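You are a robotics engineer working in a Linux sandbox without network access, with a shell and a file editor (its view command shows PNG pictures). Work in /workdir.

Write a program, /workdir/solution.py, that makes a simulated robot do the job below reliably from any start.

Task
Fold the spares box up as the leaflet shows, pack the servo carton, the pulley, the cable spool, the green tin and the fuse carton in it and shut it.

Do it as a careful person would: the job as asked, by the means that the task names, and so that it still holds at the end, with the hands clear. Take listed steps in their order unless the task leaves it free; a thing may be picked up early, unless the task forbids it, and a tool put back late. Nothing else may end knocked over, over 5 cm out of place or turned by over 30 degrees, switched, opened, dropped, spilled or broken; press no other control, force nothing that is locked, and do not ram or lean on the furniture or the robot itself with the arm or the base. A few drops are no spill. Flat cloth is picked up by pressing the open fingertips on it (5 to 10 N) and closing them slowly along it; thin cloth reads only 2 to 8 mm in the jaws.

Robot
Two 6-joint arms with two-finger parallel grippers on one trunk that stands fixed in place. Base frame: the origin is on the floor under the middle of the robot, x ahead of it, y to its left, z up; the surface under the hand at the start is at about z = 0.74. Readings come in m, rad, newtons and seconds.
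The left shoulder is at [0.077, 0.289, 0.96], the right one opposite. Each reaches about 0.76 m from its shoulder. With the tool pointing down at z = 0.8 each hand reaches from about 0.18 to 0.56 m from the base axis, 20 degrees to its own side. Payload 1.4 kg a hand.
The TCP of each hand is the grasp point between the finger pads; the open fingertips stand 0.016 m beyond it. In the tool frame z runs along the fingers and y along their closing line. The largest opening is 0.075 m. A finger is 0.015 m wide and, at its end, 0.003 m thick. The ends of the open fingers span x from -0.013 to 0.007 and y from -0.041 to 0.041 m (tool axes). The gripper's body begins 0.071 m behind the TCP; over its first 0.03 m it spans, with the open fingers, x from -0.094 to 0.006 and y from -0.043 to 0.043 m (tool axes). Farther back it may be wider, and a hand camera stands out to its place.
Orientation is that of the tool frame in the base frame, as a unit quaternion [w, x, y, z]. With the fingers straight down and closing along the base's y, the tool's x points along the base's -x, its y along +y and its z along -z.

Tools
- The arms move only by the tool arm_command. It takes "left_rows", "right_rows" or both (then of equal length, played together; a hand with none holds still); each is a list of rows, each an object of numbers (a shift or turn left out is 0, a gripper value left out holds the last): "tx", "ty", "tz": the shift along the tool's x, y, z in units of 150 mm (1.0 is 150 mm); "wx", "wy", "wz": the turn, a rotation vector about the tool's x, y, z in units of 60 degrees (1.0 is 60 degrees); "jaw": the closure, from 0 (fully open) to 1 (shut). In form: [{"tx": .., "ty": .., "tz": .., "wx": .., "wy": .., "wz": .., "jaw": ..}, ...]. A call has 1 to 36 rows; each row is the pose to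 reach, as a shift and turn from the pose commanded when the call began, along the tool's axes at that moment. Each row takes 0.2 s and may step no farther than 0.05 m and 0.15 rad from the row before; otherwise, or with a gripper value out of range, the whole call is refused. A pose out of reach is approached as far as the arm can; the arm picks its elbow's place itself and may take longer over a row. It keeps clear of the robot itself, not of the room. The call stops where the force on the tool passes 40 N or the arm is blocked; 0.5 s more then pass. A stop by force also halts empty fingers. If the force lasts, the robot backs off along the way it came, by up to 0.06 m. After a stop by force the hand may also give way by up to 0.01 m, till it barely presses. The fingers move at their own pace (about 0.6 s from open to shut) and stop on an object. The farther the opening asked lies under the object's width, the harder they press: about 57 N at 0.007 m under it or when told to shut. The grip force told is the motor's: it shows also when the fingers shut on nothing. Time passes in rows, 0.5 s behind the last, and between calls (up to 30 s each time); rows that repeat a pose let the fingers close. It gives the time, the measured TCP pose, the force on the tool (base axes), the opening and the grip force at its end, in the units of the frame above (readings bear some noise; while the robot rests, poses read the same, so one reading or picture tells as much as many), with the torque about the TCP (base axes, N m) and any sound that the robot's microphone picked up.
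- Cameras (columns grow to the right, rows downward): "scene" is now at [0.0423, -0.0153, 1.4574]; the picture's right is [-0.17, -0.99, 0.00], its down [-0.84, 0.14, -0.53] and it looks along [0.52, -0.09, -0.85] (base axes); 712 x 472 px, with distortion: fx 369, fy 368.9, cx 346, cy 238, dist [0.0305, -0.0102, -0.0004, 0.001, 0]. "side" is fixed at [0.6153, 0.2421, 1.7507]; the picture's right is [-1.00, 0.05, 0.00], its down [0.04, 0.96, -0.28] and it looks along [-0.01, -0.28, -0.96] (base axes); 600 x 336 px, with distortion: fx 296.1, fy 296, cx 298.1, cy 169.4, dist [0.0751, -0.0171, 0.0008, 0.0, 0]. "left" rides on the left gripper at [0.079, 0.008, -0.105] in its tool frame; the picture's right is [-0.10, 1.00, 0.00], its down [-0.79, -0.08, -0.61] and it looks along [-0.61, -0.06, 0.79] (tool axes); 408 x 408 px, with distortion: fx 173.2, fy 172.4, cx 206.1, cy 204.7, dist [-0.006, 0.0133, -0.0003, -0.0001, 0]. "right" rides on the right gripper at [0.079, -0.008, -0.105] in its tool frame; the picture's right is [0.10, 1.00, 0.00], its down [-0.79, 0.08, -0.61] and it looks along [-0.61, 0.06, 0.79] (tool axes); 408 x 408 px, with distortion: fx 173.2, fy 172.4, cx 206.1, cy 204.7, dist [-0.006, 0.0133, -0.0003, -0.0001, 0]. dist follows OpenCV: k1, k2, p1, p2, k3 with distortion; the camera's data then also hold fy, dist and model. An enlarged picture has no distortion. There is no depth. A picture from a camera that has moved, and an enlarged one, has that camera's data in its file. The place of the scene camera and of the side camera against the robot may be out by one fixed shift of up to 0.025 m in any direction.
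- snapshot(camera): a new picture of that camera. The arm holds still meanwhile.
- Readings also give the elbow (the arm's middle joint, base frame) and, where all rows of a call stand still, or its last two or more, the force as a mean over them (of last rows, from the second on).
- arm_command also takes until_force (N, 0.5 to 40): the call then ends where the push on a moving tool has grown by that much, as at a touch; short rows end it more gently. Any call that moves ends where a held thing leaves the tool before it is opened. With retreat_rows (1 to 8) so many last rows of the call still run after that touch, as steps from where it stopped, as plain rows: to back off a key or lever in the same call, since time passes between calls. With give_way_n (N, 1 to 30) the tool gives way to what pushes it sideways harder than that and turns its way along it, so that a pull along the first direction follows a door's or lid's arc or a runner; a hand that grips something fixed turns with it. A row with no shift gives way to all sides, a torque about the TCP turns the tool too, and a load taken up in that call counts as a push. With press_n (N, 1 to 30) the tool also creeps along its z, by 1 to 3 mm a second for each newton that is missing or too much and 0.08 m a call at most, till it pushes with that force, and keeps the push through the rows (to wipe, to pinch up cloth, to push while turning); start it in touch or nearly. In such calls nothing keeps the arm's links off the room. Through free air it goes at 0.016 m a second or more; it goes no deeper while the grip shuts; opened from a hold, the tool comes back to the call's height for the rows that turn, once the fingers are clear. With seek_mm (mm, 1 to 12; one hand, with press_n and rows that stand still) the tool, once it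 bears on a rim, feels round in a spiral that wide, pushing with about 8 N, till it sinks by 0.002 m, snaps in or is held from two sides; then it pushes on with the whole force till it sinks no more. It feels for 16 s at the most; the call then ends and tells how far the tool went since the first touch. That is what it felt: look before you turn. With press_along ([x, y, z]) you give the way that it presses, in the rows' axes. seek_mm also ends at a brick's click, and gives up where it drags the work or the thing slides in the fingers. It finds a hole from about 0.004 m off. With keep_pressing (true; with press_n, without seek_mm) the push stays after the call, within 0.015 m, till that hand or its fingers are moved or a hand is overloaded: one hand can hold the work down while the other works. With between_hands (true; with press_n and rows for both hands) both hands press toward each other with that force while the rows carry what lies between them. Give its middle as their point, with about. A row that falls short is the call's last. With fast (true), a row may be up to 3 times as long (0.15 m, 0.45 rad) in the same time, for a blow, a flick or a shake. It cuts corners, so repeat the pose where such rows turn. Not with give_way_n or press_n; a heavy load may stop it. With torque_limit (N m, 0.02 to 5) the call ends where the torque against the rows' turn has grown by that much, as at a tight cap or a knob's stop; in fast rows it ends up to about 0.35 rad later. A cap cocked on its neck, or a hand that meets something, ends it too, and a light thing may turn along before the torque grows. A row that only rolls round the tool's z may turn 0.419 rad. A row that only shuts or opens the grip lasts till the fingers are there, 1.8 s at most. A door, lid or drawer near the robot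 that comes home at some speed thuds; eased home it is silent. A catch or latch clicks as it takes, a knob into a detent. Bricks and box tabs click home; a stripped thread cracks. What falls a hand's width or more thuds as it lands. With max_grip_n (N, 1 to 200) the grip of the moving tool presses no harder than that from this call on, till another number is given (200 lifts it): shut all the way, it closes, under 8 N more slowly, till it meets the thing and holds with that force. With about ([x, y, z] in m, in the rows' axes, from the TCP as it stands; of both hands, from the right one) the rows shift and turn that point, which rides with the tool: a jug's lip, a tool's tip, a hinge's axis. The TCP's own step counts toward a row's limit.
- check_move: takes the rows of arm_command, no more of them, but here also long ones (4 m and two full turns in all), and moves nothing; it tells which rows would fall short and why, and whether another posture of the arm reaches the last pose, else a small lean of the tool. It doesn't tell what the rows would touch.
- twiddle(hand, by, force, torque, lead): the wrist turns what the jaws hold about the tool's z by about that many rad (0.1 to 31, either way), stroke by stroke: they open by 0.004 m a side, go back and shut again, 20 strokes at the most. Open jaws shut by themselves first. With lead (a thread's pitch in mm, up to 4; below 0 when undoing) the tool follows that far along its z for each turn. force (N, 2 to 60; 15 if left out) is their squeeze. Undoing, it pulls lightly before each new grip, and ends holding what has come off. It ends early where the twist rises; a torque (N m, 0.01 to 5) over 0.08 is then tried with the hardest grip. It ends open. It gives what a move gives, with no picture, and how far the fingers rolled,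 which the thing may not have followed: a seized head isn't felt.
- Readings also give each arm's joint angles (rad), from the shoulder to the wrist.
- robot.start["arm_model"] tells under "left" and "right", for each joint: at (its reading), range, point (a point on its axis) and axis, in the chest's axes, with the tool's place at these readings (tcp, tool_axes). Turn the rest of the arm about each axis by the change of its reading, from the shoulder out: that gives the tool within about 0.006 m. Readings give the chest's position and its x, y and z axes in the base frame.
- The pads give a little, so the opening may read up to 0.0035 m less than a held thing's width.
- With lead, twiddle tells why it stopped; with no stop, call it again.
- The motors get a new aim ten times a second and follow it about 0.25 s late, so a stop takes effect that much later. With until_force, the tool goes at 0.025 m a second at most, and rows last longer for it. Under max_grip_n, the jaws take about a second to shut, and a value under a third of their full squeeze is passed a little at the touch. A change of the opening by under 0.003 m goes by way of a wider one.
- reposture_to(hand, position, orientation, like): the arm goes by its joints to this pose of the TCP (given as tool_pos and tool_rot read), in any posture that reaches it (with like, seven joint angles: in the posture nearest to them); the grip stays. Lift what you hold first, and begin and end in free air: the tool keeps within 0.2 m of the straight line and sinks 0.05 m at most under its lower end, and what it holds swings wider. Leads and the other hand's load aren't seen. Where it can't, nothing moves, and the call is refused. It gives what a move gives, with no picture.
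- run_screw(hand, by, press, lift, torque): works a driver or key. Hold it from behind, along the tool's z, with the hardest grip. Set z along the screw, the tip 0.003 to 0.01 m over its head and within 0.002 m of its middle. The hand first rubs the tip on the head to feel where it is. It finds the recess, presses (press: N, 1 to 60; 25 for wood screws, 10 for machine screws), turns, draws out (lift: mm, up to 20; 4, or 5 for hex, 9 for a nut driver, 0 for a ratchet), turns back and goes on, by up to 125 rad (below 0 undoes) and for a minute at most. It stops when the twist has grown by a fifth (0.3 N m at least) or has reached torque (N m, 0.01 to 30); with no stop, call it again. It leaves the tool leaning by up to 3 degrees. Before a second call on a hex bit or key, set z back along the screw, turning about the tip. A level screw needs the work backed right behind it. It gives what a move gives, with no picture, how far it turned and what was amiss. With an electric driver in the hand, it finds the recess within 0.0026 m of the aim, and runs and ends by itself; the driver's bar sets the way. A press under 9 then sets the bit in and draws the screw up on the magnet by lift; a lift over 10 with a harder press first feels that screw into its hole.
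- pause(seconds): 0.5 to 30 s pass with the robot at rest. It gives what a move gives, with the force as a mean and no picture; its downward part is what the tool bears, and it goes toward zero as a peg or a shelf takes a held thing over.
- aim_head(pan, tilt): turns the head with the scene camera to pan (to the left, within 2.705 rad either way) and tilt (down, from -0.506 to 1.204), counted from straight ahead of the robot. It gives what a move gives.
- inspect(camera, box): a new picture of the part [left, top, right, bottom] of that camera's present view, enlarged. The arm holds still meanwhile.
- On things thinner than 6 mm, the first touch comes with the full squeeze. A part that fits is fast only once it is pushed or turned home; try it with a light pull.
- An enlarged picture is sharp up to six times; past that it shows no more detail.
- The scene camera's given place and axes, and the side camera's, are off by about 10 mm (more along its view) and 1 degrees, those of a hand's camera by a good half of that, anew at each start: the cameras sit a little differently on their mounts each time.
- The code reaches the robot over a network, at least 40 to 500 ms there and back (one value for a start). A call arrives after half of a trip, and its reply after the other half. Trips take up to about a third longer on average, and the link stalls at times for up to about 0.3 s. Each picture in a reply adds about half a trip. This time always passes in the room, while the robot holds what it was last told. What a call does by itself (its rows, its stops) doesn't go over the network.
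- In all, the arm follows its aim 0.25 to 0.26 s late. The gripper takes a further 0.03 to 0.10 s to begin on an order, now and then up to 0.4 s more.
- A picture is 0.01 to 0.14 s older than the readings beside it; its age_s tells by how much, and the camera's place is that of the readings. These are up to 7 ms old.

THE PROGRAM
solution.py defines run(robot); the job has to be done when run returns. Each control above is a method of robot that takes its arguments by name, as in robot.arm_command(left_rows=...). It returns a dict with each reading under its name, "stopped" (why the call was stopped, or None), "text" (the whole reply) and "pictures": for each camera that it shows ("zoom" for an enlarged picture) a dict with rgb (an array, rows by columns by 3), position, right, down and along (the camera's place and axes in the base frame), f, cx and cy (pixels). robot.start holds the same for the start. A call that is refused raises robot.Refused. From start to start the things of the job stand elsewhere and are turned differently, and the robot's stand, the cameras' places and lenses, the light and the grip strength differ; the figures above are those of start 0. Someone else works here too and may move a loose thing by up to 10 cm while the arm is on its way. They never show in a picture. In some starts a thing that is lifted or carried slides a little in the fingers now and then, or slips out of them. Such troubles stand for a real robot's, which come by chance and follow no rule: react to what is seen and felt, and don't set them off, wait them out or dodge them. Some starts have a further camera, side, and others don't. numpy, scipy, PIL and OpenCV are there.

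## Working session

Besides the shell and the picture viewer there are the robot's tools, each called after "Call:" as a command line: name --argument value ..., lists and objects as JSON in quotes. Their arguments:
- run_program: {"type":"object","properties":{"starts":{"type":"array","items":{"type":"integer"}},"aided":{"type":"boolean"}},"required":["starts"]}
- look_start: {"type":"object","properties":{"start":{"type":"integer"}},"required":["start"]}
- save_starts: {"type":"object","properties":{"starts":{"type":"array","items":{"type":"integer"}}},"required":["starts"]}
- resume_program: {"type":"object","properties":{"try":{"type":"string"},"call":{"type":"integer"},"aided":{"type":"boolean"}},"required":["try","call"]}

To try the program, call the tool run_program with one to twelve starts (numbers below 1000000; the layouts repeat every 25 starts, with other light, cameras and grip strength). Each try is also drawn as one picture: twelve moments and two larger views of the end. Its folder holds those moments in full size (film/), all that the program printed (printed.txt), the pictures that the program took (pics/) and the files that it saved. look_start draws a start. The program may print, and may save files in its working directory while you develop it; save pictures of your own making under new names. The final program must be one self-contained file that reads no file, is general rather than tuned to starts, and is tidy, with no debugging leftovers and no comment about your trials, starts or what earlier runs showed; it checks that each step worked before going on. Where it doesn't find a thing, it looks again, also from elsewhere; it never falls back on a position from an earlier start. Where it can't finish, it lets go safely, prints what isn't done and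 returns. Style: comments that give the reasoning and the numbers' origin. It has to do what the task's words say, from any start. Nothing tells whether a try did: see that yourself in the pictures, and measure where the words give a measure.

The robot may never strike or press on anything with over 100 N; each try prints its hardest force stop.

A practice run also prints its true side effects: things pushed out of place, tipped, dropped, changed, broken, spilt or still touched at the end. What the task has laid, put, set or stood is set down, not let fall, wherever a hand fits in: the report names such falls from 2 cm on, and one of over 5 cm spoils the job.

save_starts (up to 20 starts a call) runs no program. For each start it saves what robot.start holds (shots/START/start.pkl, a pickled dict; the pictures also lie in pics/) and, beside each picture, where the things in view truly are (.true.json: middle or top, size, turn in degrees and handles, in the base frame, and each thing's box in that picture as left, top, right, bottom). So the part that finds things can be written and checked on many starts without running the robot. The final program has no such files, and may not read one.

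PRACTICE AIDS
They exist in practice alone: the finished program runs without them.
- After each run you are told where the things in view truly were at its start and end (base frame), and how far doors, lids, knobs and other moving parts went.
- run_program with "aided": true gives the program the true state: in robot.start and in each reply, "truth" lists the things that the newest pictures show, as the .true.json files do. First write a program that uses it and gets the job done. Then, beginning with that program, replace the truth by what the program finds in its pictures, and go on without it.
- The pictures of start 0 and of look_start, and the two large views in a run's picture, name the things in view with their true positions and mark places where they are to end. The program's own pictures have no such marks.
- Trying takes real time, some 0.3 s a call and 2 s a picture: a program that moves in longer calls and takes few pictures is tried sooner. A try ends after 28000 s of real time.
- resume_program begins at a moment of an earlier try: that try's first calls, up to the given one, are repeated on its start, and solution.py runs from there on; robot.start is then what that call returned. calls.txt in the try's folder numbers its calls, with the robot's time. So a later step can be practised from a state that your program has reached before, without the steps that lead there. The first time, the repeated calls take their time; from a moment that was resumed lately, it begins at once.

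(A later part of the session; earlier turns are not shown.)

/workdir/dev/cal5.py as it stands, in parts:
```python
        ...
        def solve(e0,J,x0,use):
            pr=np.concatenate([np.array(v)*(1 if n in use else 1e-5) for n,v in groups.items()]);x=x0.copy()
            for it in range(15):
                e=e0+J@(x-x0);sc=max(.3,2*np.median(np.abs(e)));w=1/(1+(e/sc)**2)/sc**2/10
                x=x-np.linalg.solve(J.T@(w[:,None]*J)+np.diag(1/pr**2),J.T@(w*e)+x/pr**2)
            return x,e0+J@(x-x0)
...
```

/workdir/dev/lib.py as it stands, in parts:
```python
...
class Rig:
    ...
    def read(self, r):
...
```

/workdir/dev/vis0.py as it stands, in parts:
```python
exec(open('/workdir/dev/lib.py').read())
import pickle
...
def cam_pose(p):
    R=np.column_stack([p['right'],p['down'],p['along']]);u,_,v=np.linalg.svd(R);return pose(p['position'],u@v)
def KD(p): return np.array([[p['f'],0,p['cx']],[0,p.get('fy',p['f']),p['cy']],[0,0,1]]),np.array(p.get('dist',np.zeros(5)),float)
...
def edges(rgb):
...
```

View /workdir/dev/a.png

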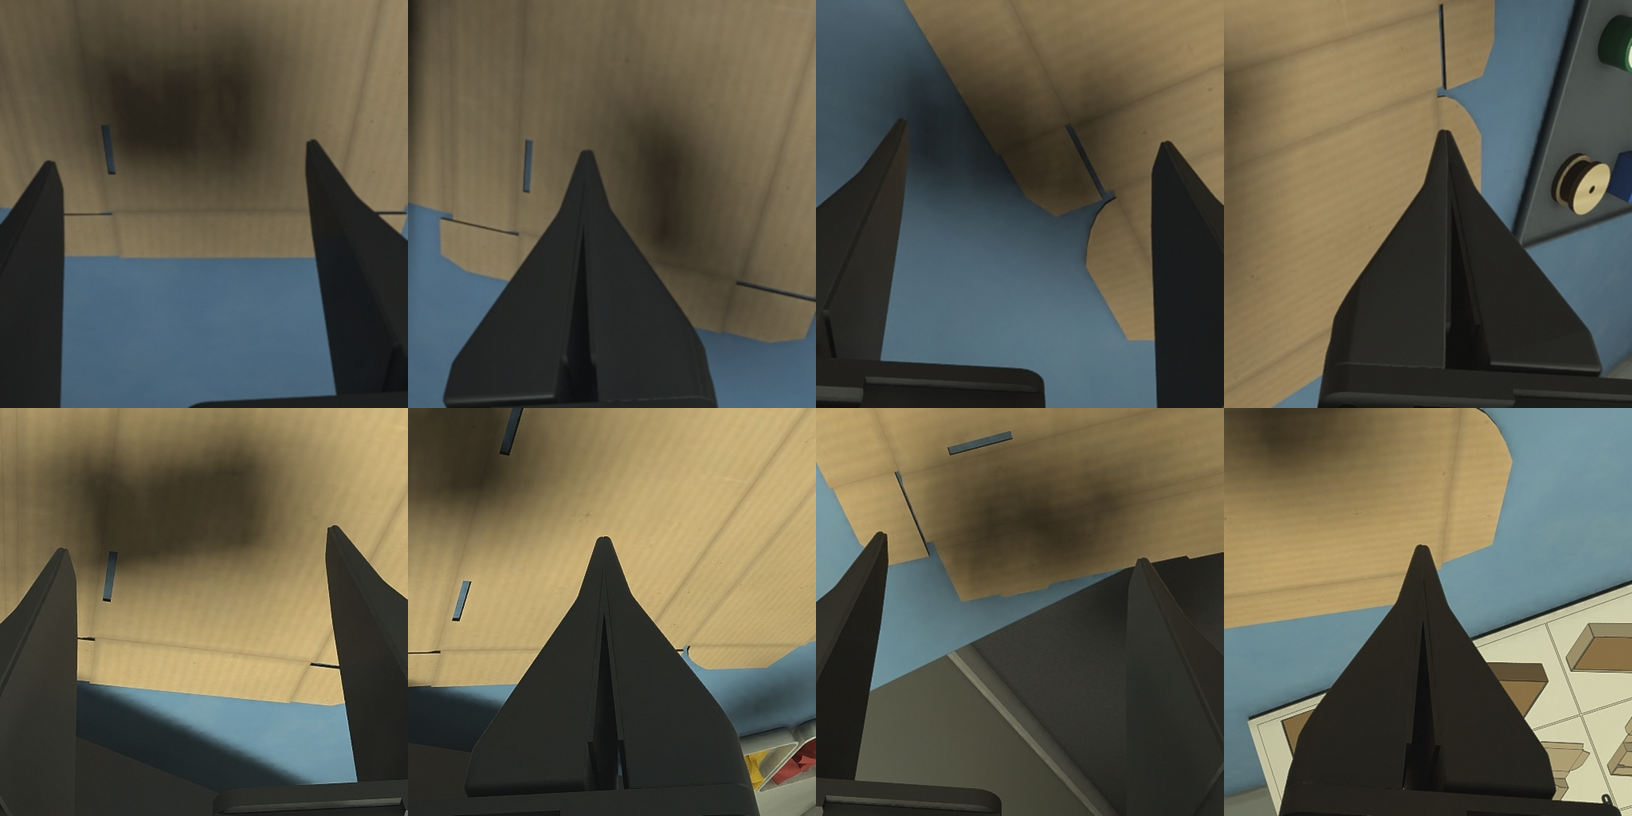

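```bash
cd /workdir/dev; cp lib.py lib_old.py; sed -i 's#dev/lib.py#dev/lib_old.py#' vis0.py
cat > p1_geom.py <<'E'
import itertools
import math

import cv2
import numpy as np
from scipy.ndimage import map_coordinates
from scipy.spatial import cKDTree

# ---------------------------------------------------------------- geometry
# Lengths are in mm throughout (the robot's metres are converted where they come in and go out),
# poses are 4x4 matrices, and angles are in degrees except for joint angles.

UP = np.array([0.0, 0.0, 1.0])
TABLE_Z = 740.0


class Failed(Exception):
    """A step that could not be done or could not be confirmed."""


def unit(v):
    v = np.asarray(v, float)
    return v / np.linalg.norm(v)


def cross(a, b):
    return np.array([a[1] * b[2] - a[2] * b[1], a[2] * b[0] - a[0] * b[2], a[0] * b[1] - a[1] * b[0]])


def cos(deg):
    return math.cos(math.radians(deg))


def sin(deg):
    return math.sin(math.radians(deg))


def wrap(deg):
    return (deg + 180.0) % 360.0 - 180.0


def from_rotvec(w):
    return cv2.Rodrigues(np.asarray(w, float))[0]


def to_rotvec(R):
    w = np.array([R[2, 1] - R[1, 2], R[0, 2] - R[2, 0], R[1, 0] - R[0, 1]]) / 2
    s, c = np.linalg.norm(w), (np.trace(R) - 1) / 2
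    if s > 1e-6:
        return w / s * math.atan2(s, c)
    return w if c > 0 else cv2.Rodrigues(np.ascontiguousarray(R))[0][:, 0]


def rot(axis, deg):
    return from_rotvec(unit(axis) * math.radians(deg))


def pose(p, R=None):
    T = np.eye(4)
    T[:3, 3] = p
    if R is not None:
        T[:3, :3] = R
    return T


def inverse(T):
    return pose(-T[:3, :3].T @ T[:3, 3], T[:3, :3].T)


def apply(T, p):
    return np.asarray(p, float) @ T[:3, :3].T + T[:3, 3]


def about(point, R):
    """The turn R about a point."""
    point = np.asarray(point, float)
    return pose(point - R @ point, R)


def nudge(x):
    """The pose for a shift x[:3] and a rotation vector x[3:]."""
    return pose(x[:3], from_rotvec(x[3:6]))


def gap(A, B):
    """The inverse of nudge: what leads from A to B, in A's axes."""
    D = inverse(A) @ B
    return np.r_[D[:3, 3], to_rotvec(D[:3, :3])]


def blend(A, B, s):
    return A @ nudge(s * gap(A, B))


def axes(z, x):
    """The rotation whose z lies along z and whose x is as near to x as it can be."""
    z = unit(z)
    x = unit(np.asarray(x, float) - np.dot(x, z) * z)
    return np.column_stack([x, cross(z, x), z])


def on_table(x, y, yaw):
    return pose([x, y, TABLE_Z], rot(UP, yaw))


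def yaw_of(T):
    return math.degrees(math.atan2(T[1, 0], T[0, 0]))


# ---------------------------------------------------------------- the arms
# Link lengths and joint ranges are those of robot.start["arm_model"], brought to the posture with
# the upper arm upright and the forearm and tool level. "Tool pose" below always means the frame
# of the TCP moved out to the middle of the fingers' flat ends, since the tips do all the work.

SIDE = {'left': 1.0, 'right': -1.0}
TIP = np.array([2.0, 0.0, 16.0])
UPPER, FORE, FORE_SKEW = 264.0, math.hypot(245, 60), math.atan2(60, 245)
WRIST = 74.0
REACH = np.array([44.0, 0.0, 166.2]) + TIP
LOW = np.array([-2.583, -1.536, 0.035, -1.536, 0.035, -2.059])
HIGH = np.array([3.019, 2.059, 3.054, 1.536, 3.107, 2.059])


def shoulder(hand):
    return np.array([60.0, 300.0 * SIDE[hand], 960.0])


def chain(hand, q):
    """The tool pose for six joint angles, with a point on each joint's axis and that axis."""
    s = SIDE[hand]
    out = np.array([math.cos(q[0]), -s * math.sin(q[0]), 0.0])
    side = cross(UP, out)
    fore, pitch = q[1] + q[2] - FORE_SKEW, q[1] + q[2] + q[3] - math.pi / 2
    ahead = math.cos(pitch) * out - math.sin(pitch) * UP
    under = cross(side, ahead)
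    p0 = shoulder(hand)
    p1 = p0 + 20.0 * out
    p2 = p1 + UPPER * (math.sin(q[1]) * out + math.cos(q[1]) * UP)
    p3 = p2 + FORE * (math.sin(fore) * out + math.cos(fore) * UP)
    p4 = p3 + WRIST * ahead
    z = math.sin(q[4]) * ahead - s * math.cos(q[4]) * side
    x = math.cos(q[5]) * under - s * math.sin(q[5]) * cross(z, under)
    R = np.column_stack([x, cross(z, x), z])
    return (pose(p4 + R @ REACH, R), np.array([p0, p1, p2, p3, p4, p4]),
            np.array([-s * UP, side, side, side, -s * under, -s * z]))


def joints_for(hand, T):
    """The elbow-up joint angles for a tool pose (ranges unchecked), or None if it is too far."""
    s = SIDE[hand]
    x, z = T[:3, 0], T[:3, 2]
    c = T[:3, 3] - T[:3, :3] @ REACH - shoulder(hand)
    bearing = math.atan2(c[1], c[0])
    out = np.array([math.cos(bearing), math.sin(bearing), 0.0])
    yaw = math.asin(min(1.0, max(-1.0, z @ cross(UP, out))))
    pitch = math.atan2(-z[2], z @ out)
    r = math.hypot(c[0], c[1]) - 20.0 - WRIST * math.cos(pitch)
    h = c[2] + WRIST * math.sin(pitch)
    k = (r * r + h * h - UPPER ** 2 - FORE ** 2) / (2 * UPPER * FORE)
    if abs(k) > 1:
        return None
    bend = math.acos(k)
    q2 = math.atan2(r, h) - math.atan2(FORE * math.sin(bend), UPPER + FORE * k)
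    q3 = bend + FORE_SKEW
    under = -math.sin(pitch) * out - math.cos(pitch) * UP
    roll = math.atan2(cross(under, x) @ z, under @ x)
    return np.array([-s * bearing, q2, q3, pitch - q2 - q3 + math.pi / 2, math.pi / 2 + s * yaw, -s * roll])


def slack(q):
    """How far (rad) the nearest joint is from its end; a nearly straight elbow counts as an end."""
    if q is None:
        return -1.0
    return float(min((q - LOW).min(), (HIGH - q).min(), q[2] - FORE_SKEW - 0.1))


class ArmModel:
    """What lies between an arm's joint readings and its true tool pose.

    x holds six joint offsets (rad), the shift and tilt of the arm's foot, and the shift and turn
    of the hand camera on its mount. SPREAD is how far each may be off, after the task's sheet.
    """
    SPREAD = np.r_[0.025, 0.025, 0.025, 0.05, 0.05, 0.06, [2.0] * 3, 0.01, 0.01, 1e-4, [8.0] * 3, [0.012] * 3]
    # Rough masses (kg) of upper arm, forearm, wrist and gripper, and the give of each joint
    # (rad per N m), as fitted to hand-camera views.
    MASS = np.array([1.3, 1.0, 0.45, 0.4, 0.65])
    GIVE = np.radians([0.0, 0.06, 0.15, 0.2, 0.2, 0.0])

    def __init__(self, hand, mount):
        self.hand, self.mount, self.x = hand, mount, np.zeros(18)

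    def sag(self, q):
        T, p, a = chain(self.hand, q)
        middles = np.array([(p[1] + p[2]) / 2, (p[2] + p[3]) / 2, (p[3] + p[4]) / 2,
                            apply(T, [-46, 0, -166]), apply(T, [-42, 0, -101])])
        torque = np.zeros(6)
        for i in range(1, 5):
            lever = self.MASS[i - 1:] @ (middles[i - 1:] - p[i])
            torque[i] = cross(lever, -0.00981 * UP) @ a[i]
        return self.GIVE * torque

    def foot(self, x):
        return pose(shoulder(self.hand)) @ nudge(x[6:12]) @ pose(-shoulder(self.hand))

    def tool(self, q, x=None):
        x = self.x if x is None else x
        return self.foot(x) @ chain(self.hand, q + x[:6] + self.sag(q))[0]

    def lens(self, x=None):
        """The hand camera's pose in the tool's frame."""
        return self.mount @ nudge((self.x if x is None else x)[12:])

    def readings_for(self, T):
        q = joints_for(self.hand, inverse(self.foot(self.x)) @ T)
        return None if q is None else q - self.x[:6] - self.sag(q)

    def slack(self, T):
        """The slack of both the true joints and their readings, since each has to stay in range."""
        q = joints_for(self.hand, inverse(self.foot(self.x)) @ T)
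        return -1.0 if q is None else min(slack(q), slack(q - self.x[:6]))

E
cat > p2_box.py <<'E'

# ---------------------------------------------------------------- the box
# Box frame: origin on the table under the middle of the floor panel, x to the right, y towards the
# lid. Outlines and creases were measured on the flat blank; the card is 3 mm thick.

CARD = 3.0
HALF_W, HALF_D = 111.5, 76.5


def both_halves(half):
    return half + [(-x, y) for x, y in reversed(half)]


def panel_table():
    """name -> (parent, a point on the crease, direction away from the parent, outline)"""
    table = {
        'floor': (None, None, None, both_halves([(HALF_W, -HALF_D), (HALF_W, HALF_D)])),
        'front': ('floor', (0, -HALF_D), (0, -1), both_halves([(112.7, -121.6), (112.7, -80), (HALF_W, -HALF_D)])),
        'top': ('front', (0, -121.6), (0, -1), both_halves([(108.5, -128.4), (108.5, -121.6)])),
        'inner': ('top', (0, -128.4), (0, -1),
                  both_halves([(44, -172), (45.5, -175), (76.5, -175), (78, -172), (105.8, -172), (108.5, -128.4)])),
        'back': ('floor', (0, HALF_D), (0, 1), both_halves([(HALF_W, HALF_D), (HALF_W, 121.7)])),
        'lid': ('back', (0, 121.7), (0, 1), both_halves([(107.7, 121.7), (107.7, 265)])),
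        'flap': ('lid', (0, 265), (0, 1), both_halves([(101.5, 265), (90, 300.2)])),
    }
    right = {
        'side': ('floor', (HALF_W, 0), (1, 0), [(HALF_W, -73.3), (156.5, -73.3), (156.5, 73.3), (HALF_W, 73.3)]),
        'front ear': ('side', (0, -73.3), (0, -1),
                      [(114.5, -132.1), (144.3, -132.1), (154.6, -112.6), (154.6, -73.3), (114.5, -73.3)]),
        'back ear': ('side', (0, 73.3), (0, 1), [(114.7, 73.3), (154.5, 73.3), (154.5, 105.7), (144.3, 126), (114.7, 126)]),
        'wing': ('lid', (107.3, 0), (1, 0), [(107.3, 127.8), (114, 129.4), (122, 134.9), (130, 144), (137, 155),
                                             (143.5, 168.3), (143.5, 243.3), (107.3, 257.3)]),
    }
    for word, s in (('right ', 1), ('left ', -1)):
        for name, (parent, point, away, outline) in right.items():
            table[word + name] = (word + parent if parent == 'side' else parent, (s * point[0], point[1]),
                                  (s * away[0], away[1]), [(s * x, y) for x, y in outline[::s]])
    return table


PANELS = panel_table()
SLOTS = [[(43.7, -72.2), (43.7, -67.9), (79.8, -67.9), (79.8, -72.2)],
         [(-79.8, -72.2), (-79.8, -67.9), (-43.7, -67.9), (-43.7, -72.2)]]


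def mid_plane(points):
    points = np.asarray(points, float)
    return np.c_[points, np.full(len(points), CARD / 2)]


def panel_poses(angles):
    """Where each panel lies in the box frame when the creases stand at these angles (0 is flat)."""
    poses = {}
    for name, (parent, point, away, _) in PANELS.items():
        if parent is None:
            poses[name] = np.eye(4)
        else:
            poses[name] = poses[parent] @ about([*point, CARD / 2], rot([away[1], -away[0], 0], angles.get(name, 0.0)))
    return poses


def carried_by(name):
    """The panel and all that hang on it."""
    return [name] + [n for child, p in PANELS.items() if p[0] == name for n in carried_by(child)]


def edge_samples():
    """Points 1 mm apart on every panel's rim, with the rim's direction and the panel's number."""
    points, along, owner = [], [], []
    for k, (name, panel) in enumerate(PANELS.items()):
        for outline in [panel[3]] + (SLOTS if name == 'floor' else []):
            corners = mid_plane(outline)
            for a, b in zip(corners, np.roll(corners, -1, axis=0)):
                n = max(1, round(np.linalg.norm(b - a)))
                points.append(a + ((np.arange(n) + 0.5) / n)[:, None] * (b - a))
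                along.append(np.tile(unit(b - a), (n, 1)))
                owner += [k] * n
    return np.concatenate(points), np.concatenate(along), np.array(owner)


RIM, RIM_ALONG, RIM_OWNER = edge_samples()


# ---------------------------------------------------------------- pictures

class Picture:
    """A camera picture with its lens; 'flat' pixels are those of the same lens without distortion."""

    def __init__(self, data):
        self.rgb = data['rgb']
        self.size = self.rgb.shape[1::-1]
        self.f = np.array([data['f'], data.get('fy', data['f'])], float)
        self.centre = np.array([data['cx'], data['cy']], float)
        self.K = np.array([[self.f[0], 0, self.centre[0]], [0, self.f[1], self.centre[1]], [0, 0, 1]])
        self.dist = np.array(data.get('dist', np.zeros(5)), float)
        u, _, v = np.linalg.svd(np.column_stack([data['right'], data['down'], data['along']]))
        self.told = pose(np.array(data['position']) * 1000, u @ v)
        self.found_rim = None

    def flat(self, X):
        """Flat pixels of points given in the camera's frame."""
        return X[..., :2] / np.maximum(X[..., 2:], 1.0) * self.f + self.centre

    def pixels(self, X):
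        """True pixels of points given in the camera's frame."""
        p = X[..., :2] / np.maximum(X[..., 2:], 1.0)
        x, y = p[..., 0], p[..., 1]
        r2 = np.minimum(x * x + y * y, 3.0)
        k1, k2, p1, p2 = self.dist[:4]
        g = 1 + k1 * r2 + k2 * r2 * r2
        p = np.stack([x * g + 2 * p1 * x * y + p2 * (r2 + 2 * x * x), y * g + p1 * (r2 + 2 * y * y) + 2 * p2 * x * y], -1)
        return p * self.f + self.centre

    def flatten(self, uv):
        return cv2.undistortPoints(np.array(uv, float).reshape(-1, 1, 2), self.K, self.dist, P=self.K)[:, 0]

    def warmth(self):
        """+1 on card and -1 on the blue table, whatever the light; None if either isn't in view."""
        f = cv2.GaussianBlur(self.rgb.astype('f4'), (0, 0), 0.7)
        c = (f[..., 0] - f[..., 2]) / (f[..., 0] + f[..., 2] + 15)
        warm, cold = c[c > 0.16], c[c < -0.05]
        if len(warm) < 200 or len(cold) < 30:
            return None
        hi, lo = np.median(warm), np.median(cold)
        return (c - (hi + lo) / 2) / ((hi - lo) / 2)

    def rim(self):
        """Flat pixels where card meets table, with normals that point to the table."""
        if self.found_rim is None:
            self.found_rim = np.zeros((0, 2)), np.zeros((0, 2))
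            c = self.warmth()
            if c is not None:
                found = []
                for dy, dx in ((0, 1), (1, 0)):
                    a, b = c[:c.shape[0] - dy, :c.shape[1] - dx], c[dy:, dx:]
                    v, u = np.nonzero(a * b < 0)
                    s = a[v, u] / (a[v, u] - b[v, u])
                    found.append(np.c_[u + s * dx, v + s * dy])
                p = np.concatenate(found)
                n = -np.c_[sample(cv2.Sobel(c, cv2.CV_32F, 1, 0), p), sample(cv2.Sobel(c, cv2.CV_32F, 0, 1), p)]
                n /= np.linalg.norm(n, axis=1, keepdims=True) + 1e-9
                # The robot's greys lie between the two colours, so its outlines drop out here.
                ok = (sample(c, p - 2.5 * n) > 0.55) & (sample(c, p + 2.5 * n) < -0.55)
                if ok.any():
                    self.found_rim = self.flatten(p[ok]), n[ok]
        return self.found_rim


def sample(image, uv):
    return map_coordinates(image, [uv[..., 1], uv[..., 0]], order=1, mode='nearest')


def clip_near(X, near=15.0):
    """The part of a polygon that lies in front of the camera."""
    out = []
    for a, b in zip(X, np.roll(X, -1, axis=0)):
        if a[2] >= near:
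            out.append(a)
        if (a[2] >= near) != (b[2] >= near):
            out.append(a + (b - a) * (near - a[2]) / (b[2] - a[2]))
    return np.array(out)


def silhouette(picture, view, poses):
    """The box's shadow in flat pixels, at twice the size; view takes the box frame to the camera's."""
    mask = np.zeros((2 * picture.size[1], 2 * picture.size[0]), np.uint8)
    for name, panel in PANELS.items():
        for outline, value in [(panel[3], 1)] + ([(s, 0) for s in SLOTS] if name == 'floor' else []):
            X = clip_near(apply(view @ poses[name], mid_plane(outline)))
            if len(X) > 2:
                cv2.fillPoly(mask, [np.round(picture.flat(X) * 16).astype(np.int32)], value, shift=3)
    return mask


class Fit:
    """The result of fit_box: camera (in the box frame), angles, their covariance and the support."""

    def __init__(self, camera, angles, free, cov, count, share):
        self.camera, self.angles, self.cov, self.count, self.share = camera, angles, cov, count, share
        self.doubt = {name: math.degrees(math.sqrt(cov[6 + i, 6 + i])) for i, name in enumerate(free)}


def fit_box(picture, camera, cov, angles=None, doubt=None, widest=8.0):
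    """Lays the box model over the line where card meets table in a picture.

    camera is the guessed camera pose in the box frame and cov its covariance; angles are the
    guessed creases, of which those in doubt (name -> degrees) are fitted too. The search narrows
    from 'widest' pixels to half a pixel, with Cauchy weights against stray edges.
    """
    angles, doubt = dict(angles or {}), doubt or {}
    free, names = list(doubt), list(PANELS)
    n = 6 + len(free)
    prior = np.zeros((n, n))
    prior[:6, :6] = np.linalg.inv(cov)
    prior[6:, 6:] = np.diag([math.radians(doubt[k]) ** -2 for k in free])
    seen, seen_normal = picture.rim()
    guess, start = camera, [angles.get(k, 0.0) for k in free]
    information, count, share = prior, 0, 0.0
    scales = [s for s in (20, 14, 10, 7, 5, 3.5, 2.5, 1.7, 1.2, 0.8, 0.6, 0.5) if s <= widest]
    for scale in scales if len(seen) >= 20 else []:
        view, poses = inverse(camera), panel_poses(angles)
        frames = np.array([view @ poses[k] for k in names])[RIM_OWNER]
        X = np.einsum('nij,nj->ni', frames[:, :3, :3], RIM) + frames[:, :3, 3]
        along, face = np.einsum('nij,nj->ni', frames[:, :3, :3], RIM_ALONG), frames[:, :3, 2]
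        uv = picture.flat(X)
        normal = (picture.flat(X + along) - uv)[:, ::-1] * [1, -1]
        normal /= np.linalg.norm(normal, axis=1, keepdims=True) + 1e-9
        mask = silhouette(picture, view, poses)
        ahead, behind = (sample(mask, 2 * (uv + k * normal)) > 0 for k in (1.1, -1.1))
        normal[ahead] *= -1
        keep = np.nonzero((ahead != behind) & (X[:, 2] > 20) & (uv > -2).all(1) & (uv < np.add(picture.size, 2)).all(1))[0]
        if len(keep) < 20:
            break
        # A cut edge that faces the camera shows dark, and the colour changes in its middle;
        # elsewhere the rim is that of the card's near face.
        hidden_cut = (np.cross(along, face) * X).sum(1) > 0
        X = X - (hidden_cut * np.sign((face * X).sum(1)) * CARD / 2)[:, None] * face
        uv = picture.flat(X)
        turn_cost = 4.0 + 3.0 * scale
        distance, i = cKDTree(np.c_[uv[keep], normal[keep] * turn_cost]).query(np.c_[seen, seen_normal * turn_cost])
        ok = distance < 4 * scale + 3
        i = keep[i[ok]]
        error = ((uv[i] - seen[ok]) * normal[i]).sum(1)
        pull = normal[i] * picture.f / X[i, 2:]
        pull = np.c_[pull, -(pull * X[i, :2]).sum(1) / X[i, 2]]
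        J = np.zeros((len(i), n))
        J[:, :3], J[:, 3:6] = -pull, np.cross(pull, X[i])
        for j, name in enumerate(free):
            parent, point, away, _ = PANELS[name]
            T = view @ poses[parent]
            swing = np.cross(T[:3, :3] @ [away[1], -away[0], 0], X[i] - apply(T, [*point, CARD / 2]))
            J[:, 6 + j] = (swing * pull).sum(1) * np.isin(RIM_OWNER[i], [names.index(k) for k in carried_by(name)])
        off = np.r_[gap(guess, camera), np.radians([angles.get(k, 0.0) - a for k, a in zip(free, start)])]
        step = np.zeros(n)
        for _ in range(4):
            # Neighbouring pixels err alike, so about four of them count as one.
            weight = 1 / (scale ** 2 + (error + J @ step) ** 2) / 4
            information = J.T @ (weight[:, None] * J) + prior
            step = -np.linalg.solve(information, J.T @ (weight * error) + prior @ off)
        camera = camera @ nudge(step)
        for j, name in enumerate(free):
            angles[name] = angles.get(name, 0.0) + math.degrees(step[6 + j])
        count = int((np.abs(error + J @ step) < 1.0).sum())
        share = count / len(seen)
    return Fit(camera, angles, free, np.linalg.inv(information), count, share)


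def spread(mm, deg):
    return np.diag([mm ** 2] * 3 + [math.radians(deg) ** 2] * 3)

E
cat > t1.py <<'E'
exec(open('p1_geom.py').read());exec(open('p2_box.py').read())
import pickle,time
np.set_printoptions(precision=2,suppress=True,linewidth=200)
for run in ('008_start17','008_start7'):
    B,st,data=pickle.load(open(f'/workdir/runs/{run}/data.pkl','rb'));B=B.copy();B[:3,3]*=1000;o=[]
    for h,r,s in data:
        if h not in SIDE: continue
        p=Picture(s['pictures'][h]);t=time.time()
        f=fit_box(p,inverse(B)@p.told,spread(15,4),widest=20);o.append(f'{f.count}/{f.share:.2f}')
    print(o,time.time()-t)
    q=np.delete(r['right_joint angles'],2);T=chain('right',q)[0];print(apply(T,-TIP),r['right_tool_pos'],joints_for('right',T)-q)
    q=np.delete(st['left_joint angles'],2);T=chain('left',q)[0];print(apply(T,-TIP),st['left_tool_pos'],joints_for('left',T)-q, inverse(T)@Picture(st['pictures']['left']).told)
E
python3 t1.py
```

```text
['800/0.97', '674/0.95', '788/0.98', '897/0.91', '905/0.98', '574/0.99', '876/0.96', '393/1.00', '638/0.94', '618/1.00', '647/0.96', '805/0.98', '722/0.99', '519/0.99', '598/1.00', '670/0.99', '729/0.89', '632/0.99', '994/0.97', '563/0.92', '855/0.97', '616/1.00', '921/0.98', '805/0.99', '454/0.99', '458/0.94', '767/0.99', '296/0.87', '641/0.98', '787/0.99', '745/0.98', '866/1.00', '751/0.96', '686/0.92', '943/0.98', '640/0.99', '841/0.97', '692/0.94', '617/0.93', '668/1.00', '646/0.97', '548/0.91', '727/1.00', '695/0.86', '1008/0.98', '514/0.94', '550/0.99', '788/0.98', '615/0.98', '741/0.95', '840/0.99', '764/0.94'] 0.1832106113433838
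[386.19  32.13 882.08] [0.3858, 0.0316, 0.8819] [-0.  0. -0.  0.  0.  0.]
[157.91 546.81 951.88] [0.1583, 0.5467, 0.952] [ 0. -0. -0.  0.  0.  0.] [[  -0.1    -0.79   -0.61   78.07]
 [   1.     -0.08   -0.06    7.23]
 [  -0.     -0.61    0.79 -121.8 ]
 [   0.      0.      0.      1.  ]]
['1105/0.98', '811/0.92', '887/0.97', '741/0.94', '465/0.86', '547/1.00', '1070/0.93', '944/0.91', '726/0.99', '514/0.98', '901/0.94', '384/0.82', '847/0.99', '594/1.00', '537/0.92', '934/0.99', '865/0.97', '813/0.93', '558/0.99', '830/0.98', '729/0.98', '741/0.99', '765/0.87', '537/0.99', '772/0.98', '867/0.99', '527/0.99', '162/0.43', '577/0.99', '530/0.98', '554/0.99', '746/0.99', '456/0.97', '762/0.99', '447/0.99', '619/1.00', '981/0.96', '555/0.99', '477/0.96', '1012/0.96', '780/1.00', '612/1.00', '852/0.99', '770/0.97', '585/0.98', '721/0.98', '706/0.97', '654/0.96', '731/0.94', '885/0.98', '719/0.97', '786/0.93'] 0.18595170974731445
[ 422.77 -126.34  846.19] [0.4232, -0.1264, 0.8462] [-0.  0. -0.  0.  0.  0.]
[308.77 119.79 953.03] [0.3086, 0.1198, 0.953] [ 0.  0.  0. -0.  0.  0.] [[  -0.1    -0.79   -0.61   77.62]
 [   1.     -0.08   -0.06    8.86]
 [   0.     -0.61    0.79 -121.46]
 [   0.      0.      0.      1.  ]]
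```

```bash
cd /workdir; ls -la dev; cat dev/p1_geom.py
```

```text
total 14436
drwxr-xr-x 2 agent agent    4096 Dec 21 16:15 .
drwxr-xr-x 8 agent agent    4096 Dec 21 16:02 ..
-rw-r--r-- 1 agent agent 1338450 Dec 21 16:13 a.png
-rw-r--r-- 1 agent agent 2083691 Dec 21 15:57 b.png
-rw-r--r-- 1 agent agent     890 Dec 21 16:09 cal1.py
-rw-r--r-- 1 agent agent    2750 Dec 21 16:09 cal2.py
-rw-r--r-- 1 agent agent     729 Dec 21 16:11 cal3.py
-rw-r--r-- 1 agent agent    7574 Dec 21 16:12 cal4.pkl
-rw-r--r-- 1 agent agent    2038 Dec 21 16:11 cal4.py
-rw-r--r-- 1 agent agent    2683 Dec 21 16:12 cal5.py
-rw-r--r-- 1 agent agent    1541 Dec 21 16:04 dbg.py
-rw-r--r-- 1 agent agent    2114 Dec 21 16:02 exp1.py
-rw-r--r-- 1 agent agent    1423 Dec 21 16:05 exp2.py
-rw-r--r-- 1 agent agent     888 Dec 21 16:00 geo.py
-rw-r--r-- 1 agent agent     724 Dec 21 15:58 kin.py
-rw-r--r-- 1 agent agent    5221 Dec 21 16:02 lib.py
-rw-r--r-- 1 agent agent    5221 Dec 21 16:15 lib_old.py
-rw-r--r-- 1 agent agent 3572858 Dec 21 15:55 m0.png
-rw-r--r-- 1 agent agent 2736279 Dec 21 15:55 m18.png
-rw-r--r-- 1 agent agent 3548957 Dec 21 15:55 m9.png
-rwxr-xr-x 1 agent agent      91 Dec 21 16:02 mk.sh
-rw-r--r-- 1 agent agent    1031 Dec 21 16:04 mont.py
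-rw-r--r-- 1 agent agent    7399 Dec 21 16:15 p1_geom.py
-rw-r--r-- 1 agent agent   12238 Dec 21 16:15 p2_box.py
-rw-r--r-- 1 agent agent 1361275 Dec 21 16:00 rect.png
-rw-r--r-- 1 agent agent     736 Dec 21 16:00 rect.py
-rw-r--r-- 1 agent agent     542 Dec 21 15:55 summ.py
-rw-r--r-- 1 agent agent     825 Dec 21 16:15 t1.py
-rw-r--r-- 1 agent agent     592 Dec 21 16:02 t_ik.py
-rw-r--r-- 1 agent agent    1340 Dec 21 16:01 top.py
-rw-r--r-- 1 agent agent    3701 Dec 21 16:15 vis0.py
import itertools
import math

import cv2
import numpy as np
from scipy.ndimage import map_coordinates
from scipy.spatial import cKDTree

# ---------------------------------------------------------------- geometry
# Lengths are in mm throughout (the robot's metres are converted where they come in and go out),
# poses are 4x4 matrices, and angles are in degrees except for joint angles.

UP = np.array([0.0, 0.0, 1.0])
TABLE_Z = 740.0


class Failed(Exception):
    """A step that could not be done or could not be confirmed."""


def unit(v):
    v = np.asarray(v, float)
    return v / np.linalg.norm(v)


def cross(a, b):
    return np.array([a[1] * b[2] - a[2] * b[1], a[2] * b[0] - a[0] * b[2], a[0] * b[1] - a[1] * b[0]])


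def cos(deg):
    return math.cos(math.radians(deg))


def sin(deg):
    return math.sin(math.radians(deg))


def wrap(deg):
    return (deg + 180.0) % 360.0 - 180.0


def from_rotvec(w):
    return cv2.Rodrigues(np.asarray(w, float))[0]


def to_rotvec(R):
    w = np.array([R[2, 1] - R[1, 2], R[0, 2] - R[2, 0], R[1, 0] - R[0, 1]]) / 2
    s, c = np.linalg.norm(w), (np.trace(R) - 1) / 2
    if s > 1e-6:
        return w / s * math.atan2(s, c)
    return w if c > 0 else cv2.Rodrigues(np.ascontiguousarray(R))[0][:, 0]


def rot(axis, deg):
    return from_rotvec(unit(axis) * math.radians(deg))


def pose(p, R=None):
    T = np.eye(4)
    T[:3, 3] = p
    if R is not None:
        T[:3, :3] = R
    return T


def inverse(T):
    return pose(-T[:3, :3].T @ T[:3, 3], T[:3, :3].T)


def apply(T, p):
    return np.asarray(p, float) @ T[:3, :3].T + T[:3, 3]


def about(point, R):
    """The turn R about a point."""
    point = np.asarray(point, float)
    return pose(point - R @ point, R)


def nudge(x):
    """The pose for a shift x[:3] and a rotation vector x[3:]."""
    return pose(x[:3], from_rotvec(x[3:6]))


def gap(A, B):
    """The inverse of nudge: what leads from A to B, in A's axes."""
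    D = inverse(A) @ B
    return np.r_[D[:3, 3], to_rotvec(D[:3, :3])]


def blend(A, B, s):
    return A @ nudge(s * gap(A, B))


def axes(z, x):
    """The rotation whose z lies along z and whose x is as near to x as it can be."""
    z = unit(z)
    x = unit(np.asarray(x, float) - np.dot(x, z) * z)
    return np.column_stack([x, cross(z, x), z])


def on_table(x, y, yaw):
    return pose([x, y, TABLE_Z], rot(UP, yaw))


def yaw_of(T):
    return math.degrees(math.atan2(T[1, 0], T[0, 0]))


# ---------------------------------------------------------------- the arms
# Link lengths and joint ranges are those of robot.start["arm_model"], brought to the posture with
# the upper arm upright and the forearm and tool level. "Tool pose" below always means the frame
# of the TCP moved out to the middle of the fingers' flat ends, since the tips do all the work.

SIDE = {'left': 1.0, 'right': -1.0}
TIP = np.array([2.0, 0.0, 16.0])
UPPER, FORE, FORE_SKEW = 264.0, math.hypot(245, 60), math.atan2(60, 245)
WRIST = 74.0
REACH = np.array([44.0, 0.0, 166.2]) + TIP
LOW = np.array([-2.583, -1.536, 0.035, -1.536, 0.035, -2.059])
HIGH = np.array([3.019, 2.059, 3.054, 1.536, 3.107, 2.059])


def shoulder(hand):
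    return np.array([60.0, 300.0 * SIDE[hand], 960.0])


def chain(hand, q):
    """The tool pose for six joint angles, with a point on each joint's axis and that axis."""
    s = SIDE[hand]
    out = np.array([math.cos(q[0]), -s * math.sin(q[0]), 0.0])
    side = cross(UP, out)
    fore, pitch = q[1] + q[2] - FORE_SKEW, q[1] + q[2] + q[3] - math.pi / 2
    ahead = math.cos(pitch) * out - math.sin(pitch) * UP
    under = cross(side, ahead)
    p0 = shoulder(hand)
    p1 = p0 + 20.0 * out
    p2 = p1 + UPPER * (math.sin(q[1]) * out + math.cos(q[1]) * UP)
    p3 = p2 + FORE * (math.sin(fore) * out + math.cos(fore) * UP)
    p4 = p3 + WRIST * ahead
    z = math.sin(q[4]) * ahead - s * math.cos(q[4]) * side
    x = math.cos(q[5]) * under - s * math.sin(q[5]) * cross(z, under)
    R = np.column_stack([x, cross(z, x), z])
    return (pose(p4 + R @ REACH, R), np.array([p0, p1, p2, p3, p4, p4]),
            np.array([-s * UP, side, side, side, -s * under, -s * z]))


def joints_for(hand, T):
    """The elbow-up joint angles for a tool pose (ranges unchecked), or None if it is too far."""
    s = SIDE[hand]
    x, z = T[:3, 0], T[:3, 2]
    c = T[:3, 3] - T[:3, :3] @ REACH - shoulder(hand)
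    bearing = math.atan2(c[1], c[0])
    out = np.array([math.cos(bearing), math.sin(bearing), 0.0])
    yaw = math.asin(min(1.0, max(-1.0, z @ cross(UP, out))))
    pitch = math.atan2(-z[2], z @ out)
    r = math.hypot(c[0], c[1]) - 20.0 - WRIST * math.cos(pitch)
    h = c[2] + WRIST * math.sin(pitch)
    k = (r * r + h * h - UPPER ** 2 - FORE ** 2) / (2 * UPPER * FORE)
    if abs(k) > 1:
        return None
    bend = math.acos(k)
    q2 = math.atan2(r, h) - math.atan2(FORE * math.sin(bend), UPPER + FORE * k)
    q3 = bend + FORE_SKEW
    under = -math.sin(pitch) * out - math.cos(pitch) * UP
    roll = math.atan2(cross(under, x) @ z, under @ x)
    return np.array([-s * bearing, q2, q3, pitch - q2 - q3 + math.pi / 2, math.pi / 2 + s * yaw, -s * roll])


def slack(q):
    """How far (rad) the nearest joint is from its end; a nearly straight elbow counts as an end."""
    if q is None:
        return -1.0
    return float(min((q - LOW).min(), (HIGH - q).min(), q[2] - FORE_SKEW - 0.1))


class ArmModel:
    """What lies between an arm's joint readings and its true tool pose.

    x holds six joint offsets (rad), the shift and tilt of the arm's foot, and the shift and turn
    of the hand camera on its mount. SPREAD is how far each may be off, after the task's sheet.
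    """
    SPREAD = np.r_[0.025, 0.025, 0.025, 0.05, 0.05, 0.06, [2.0] * 3, 0.01, 0.01, 1e-4, [8.0] * 3, [0.012] * 3]
    # Rough masses (kg) of upper arm, forearm, wrist and gripper, and the give of each joint
    # (rad per N m), as fitted to hand-camera views.
    MASS = np.array([1.3, 1.0, 0.45, 0.4, 0.65])
    GIVE = np.radians([0.0, 0.06, 0.15, 0.2, 0.2, 0.0])

    def __init__(self, hand, mount):
        self.hand, self.mount, self.x = hand, mount, np.zeros(18)

    def sag(self, q):
        T, p, a = chain(self.hand, q)
        middles = np.array([(p[1] + p[2]) / 2, (p[2] + p[3]) / 2, (p[3] + p[4]) / 2,
                            apply(T, [-46, 0, -166]), apply(T, [-42, 0, -101])])
        torque = np.zeros(6)
        for i in range(1, 5):
            lever = self.MASS[i - 1:] @ (middles[i - 1:] - p[i])
            torque[i] = cross(lever, -0.00981 * UP) @ a[i]
        return self.GIVE * torque

    def foot(self, x):
        return pose(shoulder(self.hand)) @ nudge(x[6:12]) @ pose(-shoulder(self.hand))

    def tool(self, q, x=None):
        x = self.x if x is None else x
        return self.foot(x) @ chain(self.hand, q + x[:6] + self.sag(q))[0]

    def lens(self, x=None):
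        """The hand camera's pose in the tool's frame."""
        return self.mount @ nudge((self.x if x is None else x)[12:])

    def readings_for(self, T):
        q = joints_for(self.hand, inverse(self.foot(self.x)) @ T)
        return None if q is None else q - self.x[:6] - self.sag(q)

    def slack(self, T):
        """The slack of both the true joints and their readings, since each has to stay in range."""
        q = joints_for(self.hand, inverse(self.foot(self.x)) @ T)
        return -1.0 if q is None else min(slack(q), slack(q - self.x[:6]))
```

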